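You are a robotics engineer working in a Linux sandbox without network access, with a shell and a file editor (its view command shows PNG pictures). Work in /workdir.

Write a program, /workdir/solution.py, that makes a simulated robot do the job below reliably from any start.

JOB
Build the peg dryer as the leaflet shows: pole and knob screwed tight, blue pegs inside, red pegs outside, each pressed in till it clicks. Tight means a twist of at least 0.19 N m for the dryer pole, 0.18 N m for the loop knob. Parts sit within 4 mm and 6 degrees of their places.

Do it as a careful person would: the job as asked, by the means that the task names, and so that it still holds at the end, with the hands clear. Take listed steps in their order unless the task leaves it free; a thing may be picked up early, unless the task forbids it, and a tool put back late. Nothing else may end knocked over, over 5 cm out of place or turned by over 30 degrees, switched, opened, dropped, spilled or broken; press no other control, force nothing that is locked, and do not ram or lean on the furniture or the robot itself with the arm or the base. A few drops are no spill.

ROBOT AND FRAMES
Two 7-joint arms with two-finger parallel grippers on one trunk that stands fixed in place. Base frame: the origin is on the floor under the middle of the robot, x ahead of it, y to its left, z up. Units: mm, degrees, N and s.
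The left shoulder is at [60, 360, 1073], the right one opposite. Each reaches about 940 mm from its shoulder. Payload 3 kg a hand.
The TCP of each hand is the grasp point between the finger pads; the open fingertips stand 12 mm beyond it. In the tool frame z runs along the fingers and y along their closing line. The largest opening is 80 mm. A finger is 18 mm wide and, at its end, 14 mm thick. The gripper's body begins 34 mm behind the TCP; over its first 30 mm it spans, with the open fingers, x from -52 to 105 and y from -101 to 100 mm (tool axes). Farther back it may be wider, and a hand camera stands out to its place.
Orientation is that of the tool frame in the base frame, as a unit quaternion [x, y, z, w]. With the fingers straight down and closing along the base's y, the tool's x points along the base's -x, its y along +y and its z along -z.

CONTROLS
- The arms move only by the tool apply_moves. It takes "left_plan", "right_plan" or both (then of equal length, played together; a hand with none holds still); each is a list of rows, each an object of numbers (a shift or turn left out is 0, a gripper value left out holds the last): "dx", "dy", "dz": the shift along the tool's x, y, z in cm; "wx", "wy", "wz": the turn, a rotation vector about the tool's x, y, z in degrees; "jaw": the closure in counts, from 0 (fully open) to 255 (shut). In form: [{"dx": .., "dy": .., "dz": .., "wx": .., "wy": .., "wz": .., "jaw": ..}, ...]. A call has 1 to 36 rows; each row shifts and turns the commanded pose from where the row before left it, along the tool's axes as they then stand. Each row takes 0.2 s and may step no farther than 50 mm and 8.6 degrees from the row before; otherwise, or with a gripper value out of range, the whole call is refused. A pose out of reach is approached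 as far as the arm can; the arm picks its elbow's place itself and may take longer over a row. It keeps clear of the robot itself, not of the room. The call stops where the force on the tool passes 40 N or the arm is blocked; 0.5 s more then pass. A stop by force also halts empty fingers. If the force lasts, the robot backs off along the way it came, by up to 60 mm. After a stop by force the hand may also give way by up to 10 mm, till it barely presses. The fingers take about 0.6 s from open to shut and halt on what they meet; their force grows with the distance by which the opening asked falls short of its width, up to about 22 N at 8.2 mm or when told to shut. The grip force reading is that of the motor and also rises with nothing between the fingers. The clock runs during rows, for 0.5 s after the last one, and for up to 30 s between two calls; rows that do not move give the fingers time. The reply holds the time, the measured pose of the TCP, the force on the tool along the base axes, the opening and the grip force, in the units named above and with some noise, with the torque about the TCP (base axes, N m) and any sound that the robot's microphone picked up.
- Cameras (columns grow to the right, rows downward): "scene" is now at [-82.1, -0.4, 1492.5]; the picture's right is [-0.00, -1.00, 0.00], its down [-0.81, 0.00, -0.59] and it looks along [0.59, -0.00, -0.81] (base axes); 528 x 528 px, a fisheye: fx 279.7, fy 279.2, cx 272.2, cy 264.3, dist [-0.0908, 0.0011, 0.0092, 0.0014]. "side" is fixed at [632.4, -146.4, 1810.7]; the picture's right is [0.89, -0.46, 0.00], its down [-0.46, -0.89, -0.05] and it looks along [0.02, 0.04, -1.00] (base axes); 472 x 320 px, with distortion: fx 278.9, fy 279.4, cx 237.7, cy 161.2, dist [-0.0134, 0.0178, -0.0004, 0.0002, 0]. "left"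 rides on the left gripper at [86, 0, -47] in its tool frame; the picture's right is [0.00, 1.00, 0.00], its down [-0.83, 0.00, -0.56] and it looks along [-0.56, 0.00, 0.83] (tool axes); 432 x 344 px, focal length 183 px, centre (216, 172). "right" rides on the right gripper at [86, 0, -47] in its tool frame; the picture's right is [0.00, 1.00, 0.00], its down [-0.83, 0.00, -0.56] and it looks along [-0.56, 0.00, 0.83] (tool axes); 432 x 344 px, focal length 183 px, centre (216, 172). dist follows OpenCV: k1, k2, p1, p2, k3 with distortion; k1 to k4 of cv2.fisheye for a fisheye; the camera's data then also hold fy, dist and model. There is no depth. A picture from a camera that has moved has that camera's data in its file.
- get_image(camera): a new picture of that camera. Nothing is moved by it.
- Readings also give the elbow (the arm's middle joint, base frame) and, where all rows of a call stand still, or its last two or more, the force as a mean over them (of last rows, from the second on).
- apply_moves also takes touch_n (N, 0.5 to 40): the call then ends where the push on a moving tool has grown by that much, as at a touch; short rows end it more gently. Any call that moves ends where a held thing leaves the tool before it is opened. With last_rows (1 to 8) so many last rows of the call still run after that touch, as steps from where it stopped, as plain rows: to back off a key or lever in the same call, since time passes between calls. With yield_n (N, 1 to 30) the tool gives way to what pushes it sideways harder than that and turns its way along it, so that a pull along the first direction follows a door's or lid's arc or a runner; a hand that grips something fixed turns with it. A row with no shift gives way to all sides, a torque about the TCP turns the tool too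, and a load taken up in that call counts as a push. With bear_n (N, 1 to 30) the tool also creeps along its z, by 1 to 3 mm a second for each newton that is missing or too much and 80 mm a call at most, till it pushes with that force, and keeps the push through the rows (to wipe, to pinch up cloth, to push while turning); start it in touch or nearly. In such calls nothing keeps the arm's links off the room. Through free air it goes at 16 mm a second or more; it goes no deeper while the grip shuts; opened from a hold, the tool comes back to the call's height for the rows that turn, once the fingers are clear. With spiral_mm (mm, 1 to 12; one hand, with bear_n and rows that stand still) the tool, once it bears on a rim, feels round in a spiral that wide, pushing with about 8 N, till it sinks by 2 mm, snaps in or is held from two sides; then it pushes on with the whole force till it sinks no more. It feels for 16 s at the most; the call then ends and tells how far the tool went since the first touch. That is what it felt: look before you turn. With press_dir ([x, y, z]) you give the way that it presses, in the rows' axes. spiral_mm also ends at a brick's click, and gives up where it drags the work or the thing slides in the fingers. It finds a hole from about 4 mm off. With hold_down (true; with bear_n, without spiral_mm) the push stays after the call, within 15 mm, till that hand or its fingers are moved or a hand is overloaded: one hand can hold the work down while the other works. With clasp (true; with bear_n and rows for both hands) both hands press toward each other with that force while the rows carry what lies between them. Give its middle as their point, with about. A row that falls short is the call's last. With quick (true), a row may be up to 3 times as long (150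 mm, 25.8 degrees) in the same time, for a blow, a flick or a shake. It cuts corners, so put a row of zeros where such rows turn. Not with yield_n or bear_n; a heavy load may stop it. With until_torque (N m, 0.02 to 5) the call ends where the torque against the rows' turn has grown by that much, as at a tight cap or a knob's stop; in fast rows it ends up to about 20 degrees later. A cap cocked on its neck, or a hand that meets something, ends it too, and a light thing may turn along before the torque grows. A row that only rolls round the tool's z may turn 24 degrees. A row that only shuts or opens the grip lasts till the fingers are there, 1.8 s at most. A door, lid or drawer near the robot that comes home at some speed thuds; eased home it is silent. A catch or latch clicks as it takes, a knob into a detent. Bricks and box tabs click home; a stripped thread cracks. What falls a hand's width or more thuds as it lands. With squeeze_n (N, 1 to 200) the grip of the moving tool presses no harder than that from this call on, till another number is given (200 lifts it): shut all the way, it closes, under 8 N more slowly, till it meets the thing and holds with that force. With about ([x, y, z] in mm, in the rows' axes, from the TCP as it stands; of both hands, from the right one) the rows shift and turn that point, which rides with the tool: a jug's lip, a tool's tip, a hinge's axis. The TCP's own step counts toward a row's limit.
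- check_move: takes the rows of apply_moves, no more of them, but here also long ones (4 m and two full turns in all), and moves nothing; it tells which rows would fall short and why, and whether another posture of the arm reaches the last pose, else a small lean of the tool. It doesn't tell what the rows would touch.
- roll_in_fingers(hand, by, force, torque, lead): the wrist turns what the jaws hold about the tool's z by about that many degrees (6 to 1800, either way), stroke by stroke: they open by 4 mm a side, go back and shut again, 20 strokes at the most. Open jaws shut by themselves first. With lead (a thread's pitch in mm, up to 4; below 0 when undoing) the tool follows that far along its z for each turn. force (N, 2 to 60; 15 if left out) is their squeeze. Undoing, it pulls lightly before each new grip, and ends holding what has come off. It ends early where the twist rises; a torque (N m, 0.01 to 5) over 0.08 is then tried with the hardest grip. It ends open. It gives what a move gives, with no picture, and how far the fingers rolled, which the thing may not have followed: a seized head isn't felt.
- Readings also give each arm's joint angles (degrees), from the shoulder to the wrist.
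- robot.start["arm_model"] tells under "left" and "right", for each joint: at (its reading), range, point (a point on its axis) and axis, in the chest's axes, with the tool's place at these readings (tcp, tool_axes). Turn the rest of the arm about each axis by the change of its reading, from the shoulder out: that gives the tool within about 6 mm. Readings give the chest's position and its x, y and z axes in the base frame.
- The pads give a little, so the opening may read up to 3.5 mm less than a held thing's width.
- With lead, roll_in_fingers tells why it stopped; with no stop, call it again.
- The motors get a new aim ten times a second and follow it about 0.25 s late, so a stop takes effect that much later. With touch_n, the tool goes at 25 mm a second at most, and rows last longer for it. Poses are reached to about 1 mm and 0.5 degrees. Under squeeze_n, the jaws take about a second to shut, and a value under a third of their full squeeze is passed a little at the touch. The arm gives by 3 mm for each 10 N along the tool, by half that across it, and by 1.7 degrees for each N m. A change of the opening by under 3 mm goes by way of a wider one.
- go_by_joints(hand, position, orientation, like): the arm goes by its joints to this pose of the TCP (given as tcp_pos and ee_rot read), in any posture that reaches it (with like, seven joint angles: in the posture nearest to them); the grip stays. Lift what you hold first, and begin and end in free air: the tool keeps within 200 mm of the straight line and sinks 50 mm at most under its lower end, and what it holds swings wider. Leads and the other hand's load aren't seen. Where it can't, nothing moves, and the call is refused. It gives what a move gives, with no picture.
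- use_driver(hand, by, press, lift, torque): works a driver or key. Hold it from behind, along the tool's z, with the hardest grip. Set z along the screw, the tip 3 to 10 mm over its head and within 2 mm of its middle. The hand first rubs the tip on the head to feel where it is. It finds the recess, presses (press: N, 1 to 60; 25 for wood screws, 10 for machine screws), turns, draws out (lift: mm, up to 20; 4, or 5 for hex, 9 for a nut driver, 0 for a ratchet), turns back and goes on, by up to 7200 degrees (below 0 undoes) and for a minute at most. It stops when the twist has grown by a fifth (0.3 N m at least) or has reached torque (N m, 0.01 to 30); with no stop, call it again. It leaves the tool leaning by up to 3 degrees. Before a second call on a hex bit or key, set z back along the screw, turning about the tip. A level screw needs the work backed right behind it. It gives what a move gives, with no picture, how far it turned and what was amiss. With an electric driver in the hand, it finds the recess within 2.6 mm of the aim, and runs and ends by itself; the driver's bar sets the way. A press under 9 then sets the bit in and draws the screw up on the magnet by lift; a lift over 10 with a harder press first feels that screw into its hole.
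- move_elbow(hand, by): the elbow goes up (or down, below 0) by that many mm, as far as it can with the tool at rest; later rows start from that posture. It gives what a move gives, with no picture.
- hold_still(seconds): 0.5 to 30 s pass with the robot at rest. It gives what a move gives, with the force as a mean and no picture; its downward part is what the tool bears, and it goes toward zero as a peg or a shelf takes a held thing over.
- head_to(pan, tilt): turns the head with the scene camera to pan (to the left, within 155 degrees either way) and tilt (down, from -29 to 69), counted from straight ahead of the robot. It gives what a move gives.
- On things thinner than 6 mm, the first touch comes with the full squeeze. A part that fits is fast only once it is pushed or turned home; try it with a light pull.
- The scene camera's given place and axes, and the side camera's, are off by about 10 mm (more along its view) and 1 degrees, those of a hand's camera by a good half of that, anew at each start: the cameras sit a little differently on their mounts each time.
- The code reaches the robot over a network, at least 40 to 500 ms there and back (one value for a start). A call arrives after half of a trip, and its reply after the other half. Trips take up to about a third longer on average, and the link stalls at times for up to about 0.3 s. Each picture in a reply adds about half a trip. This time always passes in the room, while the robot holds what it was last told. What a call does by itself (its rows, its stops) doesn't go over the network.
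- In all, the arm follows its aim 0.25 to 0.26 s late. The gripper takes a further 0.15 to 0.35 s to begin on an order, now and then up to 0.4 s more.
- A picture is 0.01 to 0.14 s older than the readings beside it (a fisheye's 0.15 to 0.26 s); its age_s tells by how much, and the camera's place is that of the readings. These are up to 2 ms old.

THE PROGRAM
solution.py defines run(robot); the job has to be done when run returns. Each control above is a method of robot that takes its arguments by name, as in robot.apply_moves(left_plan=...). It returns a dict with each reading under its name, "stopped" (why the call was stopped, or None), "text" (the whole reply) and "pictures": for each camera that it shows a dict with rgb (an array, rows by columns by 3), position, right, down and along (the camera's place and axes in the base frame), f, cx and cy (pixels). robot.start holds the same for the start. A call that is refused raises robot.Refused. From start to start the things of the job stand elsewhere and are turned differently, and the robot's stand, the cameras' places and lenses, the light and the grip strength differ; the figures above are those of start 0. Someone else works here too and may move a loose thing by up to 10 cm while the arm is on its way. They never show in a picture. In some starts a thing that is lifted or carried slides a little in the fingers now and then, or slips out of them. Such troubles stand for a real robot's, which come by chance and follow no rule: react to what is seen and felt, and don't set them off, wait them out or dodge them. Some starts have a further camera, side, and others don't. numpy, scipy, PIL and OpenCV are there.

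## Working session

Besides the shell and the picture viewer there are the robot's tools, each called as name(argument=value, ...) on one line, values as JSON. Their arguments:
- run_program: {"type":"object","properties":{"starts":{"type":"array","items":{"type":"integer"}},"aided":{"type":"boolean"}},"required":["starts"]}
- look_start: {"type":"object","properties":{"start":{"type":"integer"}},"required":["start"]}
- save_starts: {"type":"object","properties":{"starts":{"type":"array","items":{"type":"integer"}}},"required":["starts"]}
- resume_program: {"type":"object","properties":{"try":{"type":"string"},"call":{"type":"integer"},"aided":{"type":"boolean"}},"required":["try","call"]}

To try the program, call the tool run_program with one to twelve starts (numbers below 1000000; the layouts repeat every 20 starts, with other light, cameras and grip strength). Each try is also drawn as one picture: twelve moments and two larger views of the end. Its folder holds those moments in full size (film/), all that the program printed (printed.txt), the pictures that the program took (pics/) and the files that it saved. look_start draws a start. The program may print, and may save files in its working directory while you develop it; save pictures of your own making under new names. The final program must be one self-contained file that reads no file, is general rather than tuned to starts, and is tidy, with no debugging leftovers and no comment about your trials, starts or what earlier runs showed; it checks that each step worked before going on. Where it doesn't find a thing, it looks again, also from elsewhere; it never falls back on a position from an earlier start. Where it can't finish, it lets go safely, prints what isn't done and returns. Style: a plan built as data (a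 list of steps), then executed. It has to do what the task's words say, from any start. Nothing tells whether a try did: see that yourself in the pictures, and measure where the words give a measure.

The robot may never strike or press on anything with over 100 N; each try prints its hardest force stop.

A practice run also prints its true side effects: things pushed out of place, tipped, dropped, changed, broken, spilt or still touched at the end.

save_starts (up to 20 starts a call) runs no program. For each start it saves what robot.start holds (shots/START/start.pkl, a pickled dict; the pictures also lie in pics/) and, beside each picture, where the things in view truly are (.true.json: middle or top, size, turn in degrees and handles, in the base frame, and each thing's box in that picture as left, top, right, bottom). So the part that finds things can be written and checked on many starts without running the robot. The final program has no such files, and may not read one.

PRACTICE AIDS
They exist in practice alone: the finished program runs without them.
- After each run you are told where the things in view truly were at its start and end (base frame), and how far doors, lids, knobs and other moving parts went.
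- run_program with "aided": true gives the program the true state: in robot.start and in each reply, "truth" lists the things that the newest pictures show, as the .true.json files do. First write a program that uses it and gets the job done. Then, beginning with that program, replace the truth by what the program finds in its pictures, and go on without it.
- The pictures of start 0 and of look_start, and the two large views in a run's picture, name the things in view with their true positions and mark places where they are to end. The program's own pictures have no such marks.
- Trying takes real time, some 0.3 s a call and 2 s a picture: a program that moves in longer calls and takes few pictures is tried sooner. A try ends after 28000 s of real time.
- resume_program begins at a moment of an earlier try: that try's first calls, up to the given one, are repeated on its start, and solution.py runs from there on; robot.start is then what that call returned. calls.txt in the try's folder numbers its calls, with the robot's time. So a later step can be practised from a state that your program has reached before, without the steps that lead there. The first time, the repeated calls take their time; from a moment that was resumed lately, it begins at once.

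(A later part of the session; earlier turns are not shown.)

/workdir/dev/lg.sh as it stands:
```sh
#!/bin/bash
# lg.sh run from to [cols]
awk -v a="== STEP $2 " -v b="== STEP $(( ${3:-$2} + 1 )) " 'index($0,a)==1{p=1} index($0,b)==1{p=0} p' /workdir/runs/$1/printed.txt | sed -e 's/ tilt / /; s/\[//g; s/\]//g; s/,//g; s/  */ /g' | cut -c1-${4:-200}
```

```bash
cd /workdir; cat src/c_hand.py src/d_parts.py
```

```text
# ----------------------------------------------------------------------------------------
# Arms

ROW_KEYS = ("dx", "dy", "dz", "wx", "wy", "wz")
STRETCH = 713
WRIST_TURN = 156
SHUT = 0.5


class Hand:
    """One arm with its gripper and camera.  aim is the commanded pose and pose the measured one.
    load is the part in the fingers, grasp the way it was taken, and hold its pose in the tool frame."""

    def __init__(self, robot, side):
        self.robot, self.side, self.sign = robot, side, 1 if side == "left" else -1
        self.shoulder = np.array(robot.start["chest position"]) + [60, 360 * self.sign, 0]
        self.load = self.grasp = self.hold = self.gripped = None
        self.read(robot.start)
        self.aim, self.mount = self.pose, np.eye(4)
        self.offset = place_of(self.pose @ CAMERA) - robot.start["pictures"][side]["position"]

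    def read(self, reply):
        self.pose = shift(*reply[self.side + "_tcp_pos"])
        self.pose[:3, :3] = Rotation.from_quat(reply[self.side + "_ee_rot"]).as_matrix()
        self.force, self.elbow = (np.array(reply[self.side + key]) for key in ("_ft_force", "_elbow"))
        self.width, self.text = reply[self.side + "_width"], reply["text"]
        if self.load:
            self.load.pose = self.pose @ self.hold

    def look(self):
        picture = self.robot.get_image(camera=self.side)["pictures"][self.side]
        self.offset += 0.15 * np.clip(place_of(self.pose @ CAMERA) - picture["position"] - self.offset, -0.5, 0.5)
        nominal = shift(*(picture["position"] + self.offset))
        axes = np.array([picture[key] for key in ("right", "down", "along")]).T
        nominal[:3, :3] = Rotation.from_matrix(axes).as_matrix()
        return View(self, picture, nominal)

    def holds(self, width):
        """Whether the shut fingers are as far apart as a thing of that width would keep them."""
        return max(SHUT, width - 4.5) < self.width < width + 3

    def heard_click(self):
        return "snap" in self.text or "click" in self.text

    def bearing(self, point):
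        return np.degrees(np.arctan2(point[1] - self.shoulder[1], point[0] - self.shoulder[0]))

    def split(self, pose):
        """The tool's lean as a rotation vector, its yaw, and that yaw as counted from the wrist's middle."""
        upright = pose @ turn(y=180)
        middle = self.bearing(place_of(pose) - 207 * pose[:3, 2]) - 45 * self.sign
        twist = wrap(yaw_of(upright) - middle)
        return rotvec(upright @ turn(z=-middle - twist)), middle + twist, twist

    def yaw(self, pose):
        return self.split(pose)[1]

    def twist(self, pose):
        return self.split(pose)[2]

    def wrist(self, pose):
        axis = pose[:3, 2]
        flange = place_of(pose) - 207 * axis
        back = self.shoulder - flange
        back -= axis * (back @ axis)
        return flange + 88 * back / norm(back)

    def slack(self, pose):
        """What the arm has to spare at the pose: mm of stretch, or degrees of a wrist joint."""
        forearm = self.wrist(pose) - self.shoulder
        return min(STRETCH - norm(forearm), norm(forearm) - 300, WRIST_TURN - abs(self.twist(pose)),
                   angle_between(forearm, pose[:3, 2]) - 35)

    def between(self, start, end, pace=np.inf, count=None):
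        """Poses on the straight way to the end, at most pace mm and a row's turn apart."""
        (lean, yaw, _), (last_lean, last_yaw, _) = self.split(start), self.split(end)
        way = place_of(end) - place_of(start)
        count = count or int(max(norm(way) / pace, (abs(last_yaw - yaw) + norm(last_lean - lean)) / 8.2)) + 1
        return [shift(*(place_of(start) + part * way)) @ turn(*(lean + part * (last_lean - lean)))
                @ down(yaw + part * (last_yaw - yaw)) for part in np.arange(1, count + 1) / count]

    def raise_elbow(self):
        """Brings the elbow back over the line from shoulder to wrist, if it has wandered aside."""
        aside = np.cross([0, 0, 1], self.wrist(self.pose) - self.shoulder)
        if abs((self.elbow - self.shoulder) @ aside) > 70 * norm(aside):
            with contextlib.suppress(self.robot.Refused):
                self.read(self.robot.move_elbow(hand=self.side, by=150))

    def path(self):
        return Path(self)

    def play(self, rows, poses, **options):
        """Sends the rows, which lead through the poses.  Returns whether a touch or a torque ended them early."""
        reply = self.robot.apply_moves(**{self.side + "_plan": rows}, **options)
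        self.read(reply)
        stopped, miss = reply["stopped"] or "", inv(poses[-1]) @ self.pose
        if "row's line" in stopped:
            number = re.search(r"in row (\d+)", self.text)
            self.aim = self.reached(poses[:int(number.group(1)) + 1] if number else poses)
        elif stopped or "out of reach" in self.text:
            self.aim = self.pose
        else:
            share = 0.25 * (norm(self.force) < 2.5)
            self.aim = poses[-1] @ shift(*(share * place_of(miss))) @ turn(*(share * rotvec(miss)))
        if "left the tool" in stopped:
            self.load = None
            raise Trouble("the part slipped out of the fingers")
        if stopped and "asked" not in stopped:
            raise Trouble(stopped)
        if "out of reach" in self.text and norm(place_of(miss)) > 4 and not stopped:
            raise Trouble("a pose was out of reach")
        return bool(stopped)

    def reached(self, poses):
        """The pose on the line of the last move through the poses that is nearest to the tool."""
        end = place_of(poses[-1])
        ways = [end - place_of(pose) for pose in reversed(poses)]
        way = next((way / norm(way) for way in ways if norm(way) > 0.01), np.zeros(3))
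        return shift(*(way * ((place_of(self.pose) - end) @ way))) @ poses[-1]


class Path:
    """The rows of one hand's motion, put together move by move."""

    def __init__(self, hand):
        self.hand, self.poses, self.rows = hand, [hand.aim], []

    def add(self, pose):
        step = inv(self.poses[-1]) @ pose
        self.rows.append(dict(zip(ROW_KEYS, np.round(np.r_[place_of(step) / 10, rotvec(step)], 5).tolist())))
        self.poses.append(pose)
        return self

    def to(self, *goals, pace=40, width=None):
        """Straight moves through the goals, pace mm a row; the fingers go to the width meanwhile."""
        first = len(self.rows)
        for goal in goals:
            for pose in self.hand.between(self.poses[-1], goal, pace):
                self.add(pose)
        if width is not None:
            self.rows[first]["jaw"] = int(round(255 * (1 - width / 80)))
        return self

    def up(self, height, pace):
        return self.to(shift(z=height) @ self.poses[-1], pace=pace)

    def back(self, length, pace):
        return self.to(self.poses[-1] @ shift(z=-length), pace=pace)

    def jaw(self, width):
        return self.to(self.poses[-1], width=width)

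    def rest(self, count):
        return self.to(*self.poses[-1:] * count)

    def roll(self, angle, pitch=0.0):
        """Turns about the tool's axis, clockwise from above, and follows a thread of that pitch."""
        count = int(abs(angle) / 20) + 1
        for _ in range(count):
            self.add(self.poses[-1] @ turn(z=angle / count) @ shift(z=pitch * angle / 360 / count))
        return self

    def swing(self, axis, angle, step, pitch=0.0):
        """Turns clockwise about an upright line through the point axis, step degrees a row."""
        count = int(abs(angle) / step) + 1
        motion = about(shift(*axis), turn(z=-angle / count) @ shift(z=-pitch * angle / 360 / count))
        for _ in range(count):
            self.add(motion @ self.poses[-1])
        return self

    def run(self, **options):
        """Returns whether a touch or a torque, as asked for in the options, ended the motion early."""
        return any(self.hand.play(self.rows[first:first + 36], self.poses[first:first + 37], **options)
                   for first in range(0, len(self.rows), 36))


def cheapest(options, extra, tolerance=0):
    """The least total cost, within the tolerance, and the thing that has it.  Options are pairs of a cost
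    and a thing; extra tells what a thing costs besides, and is asked only while that can matter."""
    least, best = np.inf, None
    for cost, thing in sorted(options, key=lambda option: option[0]):
        if cost + tolerance >= least:
            break
        cost += extra(thing)
        if cost < least:
            least, best = cost, thing
    return least, best


class Clutter:
    """What a hand has to keep off: the bodies and the table.  Gaps are told up to 30 mm."""

    def __init__(self, hand, bodies, table):
        self.hand, self.bodies, self.table, self.costs = hand, bodies, table, {}
        points = np.vstack([np.zeros((1, 3))] + [body.points for body in bodies])
        self.points = points[np.unique(np.round(points / 4), axis=0, return_index=True)[1]]

    def side_gap(self, body, lowest):
        """The gap between the body and those edges that are higher than lowest."""
        near = self.points[self.points[:, 2] > lowest]
        near = near[norm(near - body.middle, axis=1) < body.shape.radius + 30]
        return body.distance(near).min(initial=30)

    def face_gap(self, body):
        """The gap between the body's edges and the faces round it."""
        points = body.points
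        gaps = [other.distance(points).min() for other in body.near(self.bodies, 16)]
        return min(30, points[:, 2].min() - self.table, *gaps)

    def arm_gap(self, pose):
        """The gap round palm, wrist and forearm.  The wrist's housing bulges towards the robot's middle."""
        hand, palm = self.hand, palm_at(pose)
        wrist, lowest = hand.wrist(pose), palm.points[:, 2].min()
        along = hand.shoulder - wrist
        axes = np.array([axis / norm(axis) for axis in (along, hand.sign * np.cross(along, pose[:3, 2]))])
        floor = wrist[2] + min(0, 75 * axes[1, 2]) - 58
        high = self.points[self.points[:, 2] > floor - 30] - wrist
        housing = norm(high - np.clip(high @ axes.T, [-30, 0], [250, 75]) @ axes, axis=1).min(initial=88) - 58
        return min(housing, self.side_gap(palm, lowest - 30), min(floor, lowest) - self.table)

    def gap(self, pose, width):
        """The gap round the whole hand and its load."""
        hand = self.hand
        riders = [fingers_at(pose, width)] + ([hand.load.copy(pose @ hand.hold)] if hand.load else [])
        return min([self.arm_gap(pose)] + [min(self.face_gap(body), self.side_gap(body, body.points[:, 2].min() - 30))
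                                           for body in riders])

    def cost(self, poses, width, margin=1.5):
        """How awkward the poses are to work at; infinite if one is out of reach or too close to something."""
        worst = 0
        for pose in poses:
            key = (np.round(pose, 2) + 0.0).tobytes(), width, margin
            if key not in self.costs:
                self.costs[key] = self.pose_cost(pose, width, margin)
            worst = max(worst, self.costs[key])
            if worst == np.inf:
                break
        return worst

    def pose_cost(self, pose, width, margin):
        slack = self.hand.slack(pose)
        if slack < margin:
            return np.inf
        fingers = fingers_at(pose, width)
        wide, side = self.arm_gap(pose), self.side_gap(fingers, fingers.points[:, 2].min() + 3)
        if wide < 1.5 + margin or side < margin or self.face_gap(fingers) < margin - 3:
            return np.inf
        return 0.5 * max(0, 20 - slack) + 2 * max(0, 15 - wide) + 2 * max(0, 6 - side)


class Route:
    """The search for a hand's way to a goal that stays within reach and clear of everything.
    Where an end is close to something, the gap has to widen with the distance from that end."""

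    def __init__(self, clutter, goal, width):
        self.clutter, self.hand, self.width, self.legs = clutter, clutter.hand, width, {}
        self.ends = self.hand.aim, goal
        self.gaps = [(place_of(pose), clutter.gap(pose, width)) for pose in self.ends]
        self.least_slack = min(0, self.hand.slack(self.hand.aim)) - 2

    def is_free(self, pose, margin):
        needed = min([margin] + [min(gap, gap / 2) - 1 + norm(place_of(pose) - end) / 6 for end, gap in self.gaps])
        return self.hand.slack(pose) > self.least_slack and self.clutter.gap(pose, self.width) > needed

    def is_clear(self, start, end, margin):
        key = start.tobytes(), end.tobytes(), margin
        if key not in self.legs:
            poses = self.hand.between(start, end, margin)
            self.legs[key] = all(self.is_free(pose, margin) for first in (3, 1, 2, 0) for pose in poses[first::4])
        return self.legs[key]

    def exits(self, pose):
        backs = [[pose], [pose, pose @ shift(z=-80)]] if lean_of(pose) > 20 else [[pose]]
        return [way + [shift(z=rise) @ way[-1]] * (rise > 0) for way in backs for rise in (10, *range(0, 300, 30))
                if way[-1][2, 3] + rise < max(self.clutter.table + 380, pose[2, 3] + 1)]

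    def plain(self, margin):
        """The shortest free way that goes back along the fingers, up, across and in again; or None.
        It swerves towards the shoulder only if it must, since that takes a load near the table's edge."""
        home, ways = (self.hand.shoulder - place_of(self.ends[1])) * [1, 1, 0], []
        for out, into, pull in itertools.product(*map(self.exits, self.ends), (0, 45, 90, 180)):
            swerve = shift(*(pull * home / norm(home))) @ self.hand.between(out[-1], into[-1], count=2)[0]
            way = out + [swerve] * (pull > 0) + into[::-1]
            length = sum(norm(place_of(b) - place_of(a)) for a, b in zip(way, way[1:]))
            ways.append((length + pull * (10 if self.hand.load else 0), way))
        for _, way in sorted(ways, key=lambda option: option[0]):
            legs = list(zip(way, way[1:]))
            if all(self.is_clear(*leg, margin) for leg in legs[:1] + legs[:0:-1]):
                return way[1:]
        return None

    def grow(self, tree, target, margin):
        """Goes towards the target from the tree's nearest tip, as far as that is free.  A tree is a list of
        ways from its root.  Returns the new way, and whether it ends at the target."""
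        way = min(tree, key=lambda way: separation(way[-1], target))
        poses = self.hand.between(way[-1], target, margin)
        free = list(itertools.takewhile(lambda pose: self.is_free(pose, margin), poses))
        arrived = len(free) == len(poses)
        if arrived or len(free) > 1:
            way = way + [target if arrived else free[len(free) * 2 // 3]]
            tree.append(way)
        return way, arrived

    def winding(self, margin):
        """A free way of any shape, from trees that grow at both ends until they meet; or None."""
        trees, random = [[[end]] for end in self.ends], np.random.default_rng(0)
        for count in range(1200):
            leap = random.normal([-20, 0, 50, 0, 0, 0], [80, 80, 80, 20, 20, 40]) * random.random() * 1.5
            tree, other = trees[count % 2], trees[1 - count % 2]
            tip = tree[random.integers(len(tree))][-1]
            out, _ = self.grow(tree, shift(*leap[:3]) @ about(shift(*place_of(tip)), turn(*leap[3:])) @ tip, margin)
            into, met = self.grow(other, out[-1], margin) if out[-1] is tree[-1][-1] else (None, False)
            if met:
                way = out + into[-2::-1]
                return self.shortened(way if tree is trees[0] else way[::-1], margin)
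        return None

    def shortened(self, way, margin):
        if len(way) == 1:
            return []
        last = next(index for index in range(len(way) - 1, 0, -1)
                    if index == 1 or self.is_clear(way[0], way[index], 2 * margin))
        return [way[last]] + self.shortened(way[last:], margin)
# ----------------------------------------------------------------------------------------
# The parts: how they lie, how they are gripped and where they go

MOST_LEAN = 62

# By how much the fingers may be askew to a part that they will turn straight as they shut.
SKEWS = (0, -25, 25, -50, 50)

# How the fingers take a resting part: its width there, the point of the part over which they close, the height
# of their tips above the part's lowest point, the hand's yaws, skews and sideways lean, and what that grip costs.
Pinch = namedtuple("Pinch", "width point tips yaws skews roll cost", defaults=[(0,), (0,), 0, 0])

# A way in which a part rests on a level surface: how often it must be laid down anew before it can go to its
# seat, how it is turned, its pinches, the hand's pitch for taking it on, and the slants at which it may be let go.
Rest = namedtuple("Rest", "stage turned pinches onward slants", defaults=[(), 0, (0,)])

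# How many there are, how high above the table they wait, the turn after which a grip repeats,
# how far the hand may lean at the seat, and the rests.
Kind = namedtuple("Kind", "count stand period lean rests")

UPRIGHT, AXIS, BOTH_WAYS, CROSSWISE = np.eye(4), (0, 0, 0), (0, 180), (90, 270)
PEG_KIND = Kind(4, 8, 0, 32, [
    Rest(0, UPRIGHT, [Pinch(20, AXIS, 57.5)], slants=()),
    Rest(1, turn(y=85.1), [Pinch(20, (0, 0, 62), 1.5, BOTH_WAYS),
                           Pinch(12.5, (0, 0, 33), 1.5, BOTH_WAYS, SKEWS, cost=30),
                           Pinch(66, (0, 0, 33), 1, CROSSWISE, cost=60)], -45),
    Rest(2, turn(y=180), [Pinch(12, AXIS, 42)], -45, ())])
KINDS = {
    "foot": Kind(1, 0, 0, 32, [Rest(0, UPRIGHT, [Pinch(28, AXIS, 15.5)])]),
    "dish": Kind(1, 0, 0, 32, [Rest(0, UPRIGHT, [Pinch(3.5, (0, 68.2, 0), 4.5, BOTH_WAYS)])]),
    "pole": Kind(1, 8, 0, 12, [
        Rest(0, UPRIGHT, [Pinch(12, AXIS, 157)]),
        Rest(1, turn(y=89.1), [Pinch(12, (0, 0, 166), 2, BOTH_WAYS, SKEWS),
                               *[Pinch(22, (0, 0, z), 4, BOTH_WAYS, SKEWS, cost=40) for z in (35, 85)]], -45)]),
    "hub": Kind(1, 0, 90, 32, [
        Rest(0, UPRIGHT, [Pinch(56, AXIS, 14.5)], slants=(0, 15, 30)),
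        Rest(1, turn(y=90), [Pinch(56, (0, 0, 16), 24, BOTH_WAYS),
                             Pinch(22, (0, 0, 11), 36, CROSSWISE, SKEWS, cost=40)], -45)]),
    "arm": Kind(4, 3, 360, 12, [
        Rest(0, UPRIGHT, [Pinch(22, (18, 0, 0), 20), Pinch(22, (18, 0, 0), 20, (180,), cost=25),
                          *[Pinch(24.5, (50, 0, 0), 15, BOTH_WAYS, roll=roll, cost=40) for roll in (-16, 16)],
                          *[Pinch(22, (x, 0, 0), 20, BOTH_WAYS, SKEWS, cost=60) for x in (18, 78)]], slants=()),
        Rest(0, turn(y=8.7)),
        Rest(1, turn(y=90), [Pinch(22, (22, 0, 30), 79, (180, 0))], 45),
        *[Rest(2, turn(x=side), [Pinch(12, (x, 0, 23), 2, (180, 0), SKEWS) for x in (25, 78)], -45)
          for side in (-90, 90)],
        Rest(2, turn(x=180), [Pinch(22, (x, 0, 23), 1.5, (180, 0), SKEWS) for x in (25, 78)], -45)]),
    "disc": Kind(1, 0, 0, 32, [Rest(0, UPRIGHT, [Pinch(54, AXIS, 1.5)])]),
    "knob": Kind(1, 0, 0, 12, [
        Rest(0, UPRIGHT, [Pinch(30, AXIS, 3)], slants=(0, 15, 30)),
        Rest(1, turn(y=90), [Pinch(30, (0, 0, 12), 3, BOTH_WAYS, SKEWS[:3]),
                             Pinch(43, (0, 0, 21.5), 6, CROSSWISE, cost=60)], -45),
        *[Rest(1, turn(y=90) @ turn(z=angle), slants=()) for angle in (45, 90, 135)]]),
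    "blue peg": PEG_KIND,
    "red peg": PEG_KIND,
}

# A way to take a part: what it costs, the tool's pose in the part's frame once the fingers are shut and before,
# and how far apart they are then and before.
Grasp = namedtuple("Grasp", "cost pose approach width opening")


def opening_for(width):
    return min(80, width + (16 if width > 5 else 22))


def grounded(kind, turned):
    """The pose of a part that is turned that way and lies on the plane z = 0, over the origin."""
    points = moved(turned, SHAPES[kind].points)
    middle = (points.min(0) + points.max(0)) / 2
    return shift(-middle[0], -middle[1], 0 if np.allclose(turned, UPRIGHT) else -points[:, 2].min()) @ turned


@functools.lru_cache(None)
def rest_grasps(kind, index, onward):
    """The grasps for one of a kind's rests that keep the hand clear of the part; with onward, just the usual one."""
    rest, found = KINDS[kind].rests[index], []
    part = Body(kind, grounded(kind, rest.turned))
    choices = [(pinch, *choice) for pinch in rest.pinches
               for choice in itertools.product(pinch.yaws, pinch.skews, steps(60 * (not pinch.roll), 15))]
    for pinch, yaw, skew, pitch in [(*choices[0][:3], rest.onward)] if onward else choices:
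        x, y, _ = place_of(part.pose @ shift(*pinch.point))
        height = pinch.tips + 12 * np.cos(np.radians(pitch)) + 9 * abs(np.sin(np.radians(pitch)))
        tool, approach = (shift(x, y, height) @ turn(x=pinch.roll) @ down(yaw + angle, pitch) for angle in (0, skew))
        opening = opening_for((pinch.width + 24 * abs(np.sin(np.radians(skew)))) / np.cos(np.radians(skew)))
        fingers = fingers_at(approach, max(pinch.width + 6, opening - 10))
        if part.clearance([palm_at(tool), palm_at(approach), fingers]) > 1:
            cost = pinch.cost + abs(pitch - rest.onward) * (0.8 if pitch >= rest.onward else 1.2) + 2 * abs(skew)
            found.append(Grasp(cost, inv(part.pose) @ tool, inv(part.pose) @ approach, pinch.width, opening))
    return found


def rest_of(part):
    """Which of its kind's rests the part is nearest to, and the turns about its own axis that match the two."""
    kind, up = KINDS[part.kind], part.pose[2, :3]
    level = turn(z=np.degrees(np.arctan2(up[1], up[0]))) if kind.period == 0 and tilt_of(part.pose) > 1 else UPRIGHT
    matches = [(angle_between(up, (level @ spin)[:3, :3] @ rest.turned[2, :3]), index, level @ spin)
               for index, rest in enumerate(kind.rests) if rest.pinches for spin in spins(kind.period)]
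    least, best, _ = min(matches, key=lambda match: match[0])
    return best, [spin for angle, index, spin in matches if index == best and angle < least + 1]


def grasps(part, onward=False):
    index, turns = rest_of(part)
    return [grasp._replace(pose=spin @ grasp.pose, approach=spin @ grasp.approach)
            for spin in turns for grasp in rest_grasps(part.kind, index, onward)]


def attitudes(kind, hold, stage):
    """How a part that is held so can be laid down in a rest of that stage: the slant, and the part's pose over
    the origin when it is let go and when it has settled."""
    found = []
    for rest in KINDS[kind].rests:
        poses = [rest.turned @ spin for spin in spins(KINDS[kind].period)]
        turned = min(poses, key=lambda pose: lean_of(pose @ inv(hold)))
        for slant in rest.slants if rest.stage == stage else ():
            tool = min((turned @ inv(hold) @ turn(y=angle) for angle in (-slant, slant)), key=lean_of)
            if lean_of(tool) < MOST_LEAN:
                found.append((slant, grounded(kind, tool @ hold), grounded(kind, turned)))
    return found


# A part's place on the dryer: the part it goes on, the pose of the opening in that part's frame, how far the new
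# part's origin ends below that opening, how far above its end it begins to go in, how far above its end it may
# come to rest, and the pitch of its thread.
Seat = namedtuple("Seat", "name kind onto mouth depth entry play pitch", defaults=[0])

ARMS = {"arm 1": 0, "arm 2": 180, "arm 3": 90, "arm 4": 270}
SEATS = {seat.name: seat for seat in [
    Seat("foot", "foot", None, None, 0, 0, 3),
    Seat("dish", "dish", "foot", shift(z=14), 0, 22, 3),
    Seat("pole", "pole", "foot", shift(z=22), 0, 14, 9, pitch=1.5),
    Seat("hub", "hub", "pole", shift(z=182), 42, 57, 3),
    *[Seat(name, "arm", "hub", turn(z=angle) @ shift(18, 0, 22), 17, 17, 4) for name, angle in ARMS.items()],
    Seat("disc", "disc", "pole", shift(z=182), 8, 23, 2.5),
    Seat("knob", "knob", "pole", shift(z=183), 0, 14, 10, pitch=1.25),
    *[Seat("%s on %s" % (kind, name), kind, name, shift(along, 0, 29), 54, 54, 5)
      for kind, along in (("blue peg", 55), ("red peg", 101)) for name in ARMS],
]}
```

```bash
cd /workdir; bash dev/lg.sh 025_start22 26 26 190
```

```text
== STEP 26 press in the red peg on arm 3 (call 327 t 896 cpu 76)
 plan 0.0s None
 plan 0.1s red peg 649. -312. 792. 0 right cost 12 width 20 yaw -45 lean 15
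 #328 t901 R13 638.5 -301.4 889.5 yaw -45 15.0 F -0.1 0.3 -0.2 T -0.04 -0.02 -0.01 w 36.6 q7 72 sw -2 
 #329 look right
 locate red peg moved 0.46 scores 1.0 1.0 any 0.81 supports 0.76 0.76 648.55 -311.58 758.97 -0. (est-true -0.4 0.4 2. 0)
 #330 t905 R15 648.5 -311.2 829.4 yaw -45 14.9 F -1.0 -0.4 -0.4 T 0.01 0.03 -0.03 w 36.6 q7 75 sw -1 
 #331 look right
 locate red peg moved 0.42 scores 0.78 0.78 any 0.91 supports 0.74 0.71 648.87 -311.84 758.9 -0. (est-true -0.1 0.2 1.9 0)
 #332 t910 R10 646.1 -312.7 898.9 yaw -45 14.9 F 0.4 0.4 -1.1 T 0.03 0.02 -0.04 w 18.1 q7 70 sw -1 
 #333 t915 R20 730.8 59.9 1065.9 yaw -11 15.2 F 0.1 0.4 0.0 T 0.0 0.02 0.02 w 18.1 q7 52 sw -10 
 #334 look right
 load True scores 0.89 0.89 supports 0.79 0.85 -0.66 1.71 1.32 hold-anchor 0.52 0.01 0.65 -0.54 0.73 0.15 (est-true -0.7 0.5 1.9 1) 0.2s
 dryer 0.2s table 750.50 {'foot': 0.84 'dish': 0.72 'pole': 0.91 'hub': 0.62 'arm': 1.0 'disc': 0.7} ft657.8 -26.8 pe656.7 -26.2 hb656.6 -25.5 912.6 -31.9 1. (est-true -1.2 0.8 1.1 0) YAWS f
 #335 t917 R3 729.2 61.9 1066.7 yaw -10 15.9 F 0.4 -0.2 -0.6 T 0.02 0.03 0.0 w 18.1 q7 51 sw -12 
 #336 look right
 load True scores 0.88 0.89 supports 0.81 0.92 -0.83 1.81 1.52 SLID hold-anchor 0. 0. 0. 0. -0. 0. (est-true 0.3 -0.2 1.1 1) 0.2s
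 dryer 0.2s table 750.50 {'foot': 0.85 'dish': 0.71 'pole': 0.91 'hub': 0.68 'arm': 0.94 'disc': 0.76} ft657.5 -26.4 pe656.9 -26.2 hb656.8 -25.7 912.6 -31.9 0.9 (est-true -1.1 0.8 1.1 0) YAW
 #337 t924 R31 TOUCH 725.2 62.6 1016.6 yaw -9 16.3 F 0.2 -0.3 2.6 T 0.03 -0.01 0.0 w 18.1 q7 54 sw -12 
 #338 t926 R17 TOUCH 726.5 62.8 1016.4 yaw -9 16.3 F 1.0 0.2 2.5 T 0.0 -0.05 0.01 w 18.1 q7 54 sw -11 
 #339 t928 R17 TOUCH 724.8 63.9 1016.4 yaw -9 16.3 F 1.0 -0.6 2.5 T -0.02 0.01 0.04 w 18.1 q7 54 sw -11 
 #340 t930 R17 TOUCH 725.4 62.6 1016.8 yaw -9 16.7 F -0.2 0.6 2.0 T 0.01 0.0 0.02 w 18.1 q7 54 sw -11 
 #341 t932 R17 TOUCH 725.8 62.1 1016.9 yaw -9 16.8 F 0.4 1.1 1.7 T 0.04 -0.05 0.0 w 18.1 q7 54 sw -12 
 #342 t934 R17 TOUCH 727.3 62.6 1016.4 yaw -9 16.8 F 0.5 -0.2 1.9 T 0.05 0.01 0.02 w 18.1 q7 54 sw -11 
 #343 t936 R17 TOUCH 723.7 63.3 1016.4 yaw -9 16.5 F -0.5 0.2 1.9 T 0.03 -0.02 -0.02 w 18.1 q7 54 sw -10 
 #344 t938 R17 TOUCH 728.0 63.9 1016.2 yaw -9 16.7 F 0.0 0.6 2.4 T -0.02 -0.07 0.0 w 18.1 q7 53 sw -10 
 #345 t940 R17 TOUCH 725.0 61.4 1016.4 yaw -9 16.7 F -0.8 0.0 2.1 T -0.01 -0.03 0.02 w 18.1 q7 54 sw -11 
 #346 t943 R17 TOUCH 726.4 61.5 1016.3 yaw -9 16.7 F 0.0 0.3 2.0 T -0.01 -0.01 0.02 w 18.1 q7 53 sw -10 
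 #347 t945 R17 TOUCH 725.3 64.3 1016.3 yaw -9 16.7 F -0.4 -0.4 2.2 T -0.02 0.0 -0.03 w 18.1 q7 54 sw -11 
 #348 t947 R17 TOUCH 728.0 62.0 1016.3 yaw -9 16.7 F 0.6 -0.1 1.8 T -0.02 -0.03 0.0 w 18.1 q7 53 sw -10 
 #349 t949 R18 TOUCH 723.5 63.3 1016.3 yaw -9 16.7 F 0.3 0.2 2.1 T -0.02 -0.02 -0.01 w 18.1 q7 54 sw -10 
 #350 t951 R17 TOUCH 726.7 65.2 1016.3 yaw -9 16.7 F 0.2 0.4 2.0 T 0.02 0.02 -0.01 w 18.1 q7 53 sw -11 
 #351 t953 R17 TOUCH 725.6 60.3 1016.2 yaw -9 16.7 F 1.2 0.5 2.9 T 0.0 -0.02 0.03 w 18.1 q7 53 sw -10 
press in the red peg on arm 3: the red peg does not go into its place
 #352 t957 R14 725.8 61.4 1055.5 yaw -9 16.5 F -0.6 0.3 0.0 T 0.0 0.01 0.03 w 18.1 q7 52 sw -10 
 #353 t960 R7 621.0 -14.9 1081.1 yaw -16 0.4 F 0.1 -0.9 0.1 T 0.01 0.01 0.0 w 18.1 q7 50 sw -7 
 #354 look right
 #355 t964 R15 647.6 -64.5 1051.2 yaw 74 10.1 F 0.1 0.0 0.2 T 0.0 0.01 -0.01 w 18.1 q7 -48 sw -8 
 #356 look right
 #357 t969 R16 695.9 -31.0 1080.4 yaw 174 0.0 F -0.1 -0.1 -0.5 T 0.01 0.04 0.02 w 18.1 q7 -136 sw -23 
 #358 look right
 dryer 0.6s table 750.58 {'foot': 0.9 'dish': 0.66 'pole': 0.81 'hub': 0.8 'arm': 0.93 'disc': 0.78} ft657.4 -26.8 pe657.3 -26.7 hb657.2 -26.2 912.7 -31.6 0.7 (est-true 0.3 0.3 1.2 0) YAWS f
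 dryer 0.6s table 750.62 {'foot': 0.91 'dish': 0.66 'pole': 0.81 'hub': 0.82 'arm': 0.94 'disc': 0.78} ft657.3 -26.8 pe657.3 -26.8 hb657.1 -26.2 912.7 -31.4 0.6 (est-true 0.3 0.2 1.3 0) YAWS
 #359 t975 R16 726.2 60.7 1066.3 yaw 82 16.2 F 0.2 -0.1 -0.8 T -0.01 0.03 0.0 w 18.1 q7 -49 sw -18 
 #360 look right
 load True scores 0.88 0.88 supports 0.91 0.93 -0.11 -0.25 1.02 hold-anchor -0.09 -0.12 -0.19 0.42 0.52 -0.12 (est-true -0. 1.2 0.8 1) 0.3s
 dryer 0.1s table 750.62 {'foot': 0.88 'dish': 0.6 'pole': 0.0 'hub': 0.95 'arm': 0.0 'disc': 0.88} ft657.7 -27.2 pe657.6 -27.2 hb657.5 -26.7 912.7 -32. 0.5 (est-true 0.7 -0.2 1.3 0) YAWS fo
 #361 t981 R31 TOUCH 725.4 62.8 1016.3 yaw 83 17.0 F -0.3 0.8 1.6 T 0.0 0.03 -0.03 w 18.1 q7 -51 sw -17 
 #362 t983 R18 TOUCH 725.2 64.0 1016.4 yaw 83 17.0 F -1.0 0.1 2.2 T 0.0 -0.02 0.0 w 18.1 q7 -51 sw -18 
 #363 t986 R18 TOUCH 725.3 62.2 1016.6 yaw 83 17.0 F -0.4 0.5 3.2 T 0.04 0.0 0.02 w 18.1 q7 -51 sw -18 
 #364 t988 R18 TOUCH 724.4 63.4 1016.3 yaw 83 17.0 F -0.3 0.2 2.1 T -0.01 -0.04 0.01 w 18.1 q7 -51 sw -17 
 #365 t990 R18 TOUCH 726.0 62.2 1016.5 yaw 83 17.0 F -0.1 0.3 2.5 T 0.0 0.01 0.0 w 18.1 q7 -51 sw -19 
 #366 t992 R18 TOUCH 725.6 64.9 1016.0 yaw 83 17.1 F 0.5 -0.3 1.6 T 0.0 0.04 0.02 w 18.1 q7 -51 sw -18 
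 #367 t994 R18 TOUCH 725.2 60.9 1016.3 yaw 83 17.2 F 0.2 -0.6 1.7 T 0.01 0.0 0.01 w 18.1 q7 -51 sw -20 
 #368 t996 R18 TOUCH 724.7 64.0 1016.3 yaw 83 17.2 F 0.3 0.1 1.7 T 0.01 0.01 0.02 w 18.1 q7 -51 sw -19 
 #369 t998 R18 TOUCH 727.0 62.0 1016.3 yaw 83 17.1 F 0.3 0.5 0.9 T 0.01 -0.02 0.03 w 18.1 q7 -51 sw -19 
 #370 t1000 R18 TOUCH 727.5 63.8 1016.3 yaw 83 17.1 F 0.6 -0.1 1.2 T 0.06 -0.04 0.0 w 18.1 q7 -51 sw -19 
 #371 t1002 R18 TOUCH 724.0 62.3 1016.5 yaw 83 17.2 F -0.3 0.1 2.1 T 0.02 0.0 -0.01 w 18.1 q7 -51 sw -18 
 #372 t1005 R18 TOUCH 725.9 66.1 1016.1 yaw 83 17.1 F 0.3 -0.4 1.9 T 0.03 -0.02 0.0 w 18.1 q7 -51 sw -19 
 #373 t1007 R19 TOUCH 725.7 59.8 1016.1 yaw 83 17.1 F 0.8 -0.8 2.3 T -0.04 -0.02 -0.01 w 18.1 q7 -51 sw -18 
 #374 t1009 R18 TOUCH 724.5 62.6 1016.3 yaw 83 17.0 F 0.8 -0.1 2.2 T -0.01 -0.02 -0.02 w 18.1 q7 -51 sw -18 
 #375 t1011 R18 TOUCH 727.9 63.7 1016.1 yaw 83 17.0 F 1.0 0.7 1.9 T -0.01 -0.01 -0.04 w 18.1 q7 -51 sw -19 
press in the red peg on arm 3: the red peg does not go into its place
 #376 t1015 R14 726.9 60.9 1053.5 yaw 83 17.1 F 0.1 0.9 -0.3 T 0.02 0.02 0.01 w 18.1 q7 -51 sw -18 
 resting place 0.0s red peg 604. -357. 802. 0 lean 17
 #377 t1020 R22 603.4 -359.3 907.6 yaw 90 16.8 F 1.5 -0.5 0.3 T 0.02 0.0 0.01 w 18.1 q7 -107 sw -4 
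 #378 look right
 load True scores 0.91 0.9 supports 0.83 0.89 -0.76 -0.07 2.05 hold-anchor -0.18 -0.09 -0.29 0.38 0.97 -0.11 (est-true -0. 1.5 1.2 0) 0.3s
 #379 t1027 R31 TOUCH 605.2 -359.3 841.0 yaw 90 17.3 F 0.1 1.1 0.1 T 0.01 -0.02 0.04 w 18.1 q7 -109 sw -7 
 lowered red peg off 1.94 -0.48 0.49
 #380 t1030 R7 604.2 -376.1 898.4 yaw 90 17.3 F -0.1 0.6 0.1 T -0.04 0.03 -0.02 w 36.6 q7 -110 sw -5 
 #381 t1036 R23 602.4 -353.5 876.9 yaw -65 0.4 F 0.1 1.0 -0.4 T 0.01 0.0 0.02 w 79.7 q7 63 sw 2 
 #382 look right
 #383 t1040 R11 592.5 -357.2 876.4 yaw 0 5.0 F -1.0 0.2 0.9 T -0.02 0.03 0.0 w 79.7 q7 1 sw -1 
 #384 look right
 #385 t1044 R12 593.4 -380.6 873.1 yaw 65 15.0 F 0.4 0.9 0.4 T 0.02 0.02 -0.04 w 79.7 q7 -86 sw -5 
 #386 look right
 #387 t1049 R14 607.3 -359.6 876.6 yaw 145 0.1 F -0.1 0.6 0.0 T -0.03 0.01 -0.01 w 79.7 q7 -136 sw -9 
 #388 look right
 search red peg 2.8s '0.69@609-366783' '0.66@605-359783' '0.63@606-349783' '0.60@599-350783' '0.57@598-362783' '0.42@616-335818' '0.42@578-353818'
 polish 0.82 level red peg 605. -358. 791. 0 (est-true -0.2 0.3 1.5 tilt 0)
 polish 0.81 free red peg 605. -358. 791. 1 (est-true -0.3 -0. 1.3 tilt 0)
 polish 0.81 free red peg 604. -358. 791. 1 (est-true -0.6 -0.1 1.3 tilt 0)
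 polish 0.68 free red peg 615. -336. 806. 63 (est-true 10.2 21.6 15.8 tilt 0)
 identify 5.3s 0.86 red peg 605. -358. 791. 0 (est-true -0.2 0.3 1.5 tilt 0)
 #389 t1060 R23 636.2 -21.0 1058.4 yaw -16 0.3 F 0.5 1.0 -0.1 T 0.0 0.0 -0.02 w 79.7 q7 50 sw -7 
 #390 look right
 #391 t1065 R15 646.6 -65.1 1051.2 yaw 74 9.9 F -0.2 -0.6 0.0 T -0.04 0.01 0.01 w 79.7 q7 -47 sw -9 
 #392 look right
 #393 t1070 R16 678.3 -29.8 1057.0 yaw 174 0.1 F 0.2 0.4 -0.4 T 0.02 0.01 0.0 w 79.7 q7 -134 sw -26 
 #394 look right
 dryer 0.6s table 750.41 {'foot': 0.9 'dish': 0.63 'pole': 0.74 'hub': 0.85 'arm': 0.91 'disc': 0.8} ft657.6 -27.1 pe657.4 -27. hb657.2 -26.4 912.4 -31.2 0.6 (est-true 0.4 0. 1.1 0) YAWS foo
 dryer 0.6s table 750.38 {'foot': 0.91 'dish': 0.64 'pole': 0.74 'hub': 0.87 'arm': 0.91 'disc': 0.79} ft657.6 -27.1 pe657.3 -26.9 hb657.1 -26.4 912.4 -31.2 0.6 (est-true 0.3 0.1 1. 0) YAWS 
 plan 0.0s None
 plan 0.1s red peg 649. -357. 792. 0 right cost 12 width 20 yaw 135 lean 15
 #395 t1074 RELBOW 678.4 -29.8 1057.1 yaw 174 0.1 F -1.0 0.4 0.0 T 0.01 0.01 -0.02 w 79.7 q7 -135 sw -21 >> right hand out of reach approached as far as the arm can: row 1
 #396 t1077 R11 658.7 -369.9 888.2 yaw 135 14.8 F 0.1 -0.2 -0.2 T 0.01 0.0 0.0 w 36.5 q7 -137 sw -12 
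 #397 look right
 locate red peg moved 1.19 scores 0.99 0.99 any 0.96 supports 0.87 0.87 649.8 -357.5 758.89 -0. (est-true 0.8 -0.5 1.9 0)
 #398 t1082 R14 650.0 -356.2 829.4 yaw 135 14.8 F -0.4 -0.1 -0.1 T -0.02 0.04 -0.01 w 36.5 q7 -135 sw -13 
 #399 look right
 locate red peg moved 0.27 scores 0.76 0.77 any 0.95 supports 0.6 0.6 649.64 -357.32 758.77 -0. (est-true 0.6 -0.3 1.8 0)
 #400 t1086 R10 649.2 -358.8 899.7 yaw 135 14.8 F -0.2 -0.4 0.0 T 0.02 0.04 -0.02 w 18.5 q7 -136 sw -11 
 #401 t1091 R22 727.7 66.7 1057.9 yaw 83 14.9 F 0.5 -0.6 -0.2 T -0.02 0.02 -0.04 w 18.5 q7 -49 sw -18 
 #402 look right
 load True scores 0.88 0.88 supports 0.84 0.86 0.01 0.91 0.92 hold-anchor 0.42 0.03 0.47 -0.24 0.67 0.07 (est-true -0.6 0.1 1.1 0) 0.2s
 dryer 0.1s table 750.38 {'foot': 0.94 'dish': 0.53 'pole': 0.0 'hub': 1.0 'arm': 0.0 'disc': 0.77} ft658. -27.5 pe657.6 -27.3 hb657.4 -27. 912.4 -32. 0.8 (est-true 0.6 -0.4 1. 0) YAWS foot 
 #403 t1097 R31 TOUCH 727.3 67.2 1016.4 yaw 83 15.4 F 1.0 -0.1 2.0 T 0.02 -0.04 0.02 w 18.5 q7 -50 sw -18 
 #404 t1099 R20 TOUCH 726.4 67.9 1016.3 yaw 83 15.7 F -0.6 0.3 1.6 T 0.01 0.03 0.0 w 18.5 q7 -50 sw -17 
 #405 t1101 R19 TOUCH 726.2 65.8 1016.3 yaw 83 15.6 F 0.5 -0.7 1.6 T -0.01 0.03 0.0 w 18.5 q7 -50 sw -17 
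 #406 t1103 R19 TOUCH 725.9 66.6 1016.5 yaw 83 15.7 F 0.3 0.5 1.3 T -0.01 -0.02 0.03 w 18.5 q7 -50 sw -17 
 #407 t1106 R20 TOUCH 727.2 65.6 1016.6 yaw 83 15.7 F 0.0 -0.4 2.8 T 0.04 -0.03 -0.01 w 18.5 q7 -50 sw -17 
 #408 t1108 R20 TOUCH 726.5 68.6 1016.4 yaw 83 15.7 F 0.7 -0.3 2.6 T 0.02 -0.03 -0.02 w 18.2 q7 -50 sw -17 
 #409 t1110 R20 TOUCH 726.4 64.4 1016.5 yaw 83 15.7 F -0.8 0.3 1.9 T 0.01 0.0 0.01 w 18.1 q7 -50 sw -17 
 #410 t1112 R20 TOUCH 726.5 67.1 1016.3 yaw 83 15.7 F -0.6 -0.2 1.4 T 0.0 -0.02 0.0 w 18.1 q7 -50 sw -18 
 #411 t1114 R19 TOUCH 727.4 64.8 1016.3 yaw 83 15.7 F 0.6 1.0 1.4 T 0.0 -0.01 0.04 w 18.1 q7 -50 sw -18 
 #412 t1116 R19 TOUCH 727.6 67.5 1016.2 yaw 83 15.6 F 1.6 0.0 3.2 T -0.01 0.02 0.02 w 18.3 q7 -50 sw -18 
 #413 t1118 R19 TOUCH 725.5 65.0 1016.5 yaw 83 15.6 F 1.0 -0.5 1.6 T -0.01 -0.02 0.01 w 18.3 q7 -50 sw -18 
 #414 t1120 R20 TOUCH 727.7 69.8 1016.1 yaw 83 15.6 F 0.1 0.6 1.5 T 0.02 -0.05 0.02 w 18.2 q7 -50 sw -18 
 #415 t1122 R20 TOUCH 727.1 64.0 1016.5 yaw 83 15.7 F 0.2 0.3 1.8 T -0.01 -0.03 0.02 w 18.2 q7 -50 sw -17 
 #416 t1124 R20 TOUCH 725.4 66.4 1016.4 yaw 83 15.7 F 1.2 0.6 2.2 T 0.0 -0.05 0.0 w 18.2 q7 -50 sw -18 
 #417 t1126 R20 TOUCH 729.3 66.4 1016.4 yaw 83 15.7 F 0.2 -0.1 2.0 T 0.01 -0.04 0.01 w 18.2 q7 -50 sw -19 
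press in the red peg on arm 3: the red peg does not go into its place
 #418 t1130 R11 729.2 65.7 1046.2 yaw 83 15.7 F 0.2 0.2 -1.3 T 0.01 -0.02 -0.01 w 18.2 q7 -50 sw -18 
 #419 t1134 R16 637.7 -20.8 1057.2 yaw -16 0.1 F -0.9 -0.4 -0.4 T 0.0 0.02 0.02 w 18.1 q7 48 sw -3 
 #420 look right
 #421 t1139 R15 647.7 -66.0 1052.0 yaw 74 10.0 F 0.5 0.5 0.9 T 0.01 -0.01 -0.01 w 18.4 q7 -50 sw -5 
 #422 look right
 #423 t1144 R16 695.7 -32.7 1081.0 yaw 174 0.0 F 0.1 0.3 -0.6 T 0.01 0.01 0.01 w 18.4 q7 -139 sw -18 
 #424 look right
 dryer 0.6s table 750.21 {'foot': 0.88 'dish': 0.66 'pole': 0.76 'hub': 0.85 'arm': 0.96 'disc': 0.84} ft657.9 -27.3 pe657.8 -27.2 hb657.5 -26.9 912.2 -31.1 0.8 (est-true 0.8 -0.2 0.9 0) YAW
 dryer 0.6s table 750.29 {'foot': 0.88 'dish': 0.67 'pole': 0.8 'hub': 0.85 'arm': 0.95 'disc': 0.83} ft657.9 -27.3 pe657.9 -27.1 hb657.6 -26.9 912.3 -31. 0.7 (est-true 0.9 -0.1 0.9 0) YAWS 
 #425 t1150 R15 726.3 68.5 1057.3 yaw 84 15.4 F -0.2 0.3 0.1 T -0.03 0.0 0.01 w 18.4 q7 -52 sw -13 
 #426 look right
 load True scores 0.87 0.88 supports 0.86 0.93 -0.6 1.21 2.32 hold-anchor 0.37 0.06 0.36 -0.12 1.35 0.04 (est-true 0.2 0.4 1.6 1) 0.3s
 dryer 0.1s table 750.29 {'foot': 0.81 'dish': 0.68 'pole': 0.0 'hub': 1.0 'arm': 0.0 'disc': 0.83} ft657.9 -27.1 pe657.9 -27. hb657.5 -26.9 912.2 -31.8 1.1 (est-true 0.9 0. 0.9 0) YAWS foot
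 #427 t1152 R3 723.8 69.3 1056.9 yaw 85 16.0 F 0.6 0.2 -0.5 T -0.03 0.01 0.01 w 18.6 q7 -53 sw -13 
 #428 look right
 load True scores 0.86 0.86 supports 0.78 0.94 -0.98 1.57 2.66 SLID hold-anchor -0. 0. 0. -0. 0. -0. (est-true -0.4 1. 0.4 0) 0.2s
 dryer 0.1s table 750.29 {'foot': 0.91 'dish': 0.7 'pole': 0.0 'hub': 1.0 'arm': 0.0 'disc': 0.83} ft658.2 -27.6 pe658. -27.5 hb657.4 -27.5 912.2 -32.1 1.4 (est-true 1. -0.5 0.9 0) YAWS foot
 #429 t1158 R31 TOUCH 724.1 68.2 1016.4 yaw 85 17.4 F 0.7 -0.1 2.9 T 0.0 -0.01 -0.03 w 18.4 q7 -55 sw -12 
 #430 t1160 R21 TOUCH 723.5 68.3 1016.3 yaw 85 17.5 F -1.0 -0.7 2.9 T 0.0 -0.05 -0.01 w 18.5 q7 -55 sw -15 
 #431 t1162 R21 TOUCH 723.4 66.4 1016.2 yaw 85 17.5 F 0.4 -0.5 0.8 T -0.03 -0.04 -0.04 w 18.1 q7 -55 sw -13 
 #432 t1167 R21 TOUCH 723.5 67.8 976.2 yaw 85 17.5 F -0.7 0.5 1.5 T -0.02 -0.04 0.0 w 18.2 q7 -56 sw -14 
 lowered red peg off 0.08 -0.1 -1.47
 #433 t1170 R10 723.8 67.4 974.9 yaw 86 17.7 F 1.9 2.3 10.6 T 0.07 -0.01 -0.03 w 18.2 q7 -56 sw -13 
 #434 t1173 R10 723.9 68.2 962.1 yaw 86 17.8 F 5.2 5.7 4.5 T 0.05 -0.09 0.02 w 18.9 q7 -57 sw -13 
 #435 t1176 R8 719.5 48.5 1014.5 yaw 86 17.6 F 0.5 -0.7 0.1 T -0.01 0.0 -0.02 w 35.9 q7 -57 sw -12 
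 #436 t1178 R3 723.3 66.1 1023.6 yaw 85 15.0 F 0.1 0.0 0.6 T -0.02 0.01 0.04 w 0.2 q7 -54 sw -13 
 #437 t1182 R15 724.5 70.0 981.6 yaw 86 15.1 F -0.2 -0.1 0.6 T 0.0 -0.05 -0.01 w 0.2 q7 -55 sw -15 
 #438 t1185 R10 724.0 69.1 971.5 yaw 86 15.1 F 0.4 -0.1 0.9 T 0.0 -0.01 -0.02 w 0.2 q7 -55 sw -13 
 #439 t1188 R10 724.8 70.1 969.4 yaw 86 15.2 F -0.8 -0.6 9.5 T -0.04 0.05 -0.03 w 0.2 q7 -55 sw -13 >> heard: snap
 #440 t1191 R6 725.9 67.8 1021.0 yaw 86 15.2 F 0.2 -0.3 -0.6 T 0.01 -0.01 -0.01 w 40.0 q7 -54 sw -15 
 #441 look right
 dryer 0.2s table 750.29 {'foot': 0.9 'dish': 0.78 'pole': 0.0 'hub': 0.86 'arm': 0.0 'disc': 0.93} ft657.7 -28. pe657.6 -27.8 hb657.2 -27.8 912.2 -32.2 1.6 (est-true 0.6 -0.8 0.9 0) YAWS fo
done: press in the red peg on arm 3
```

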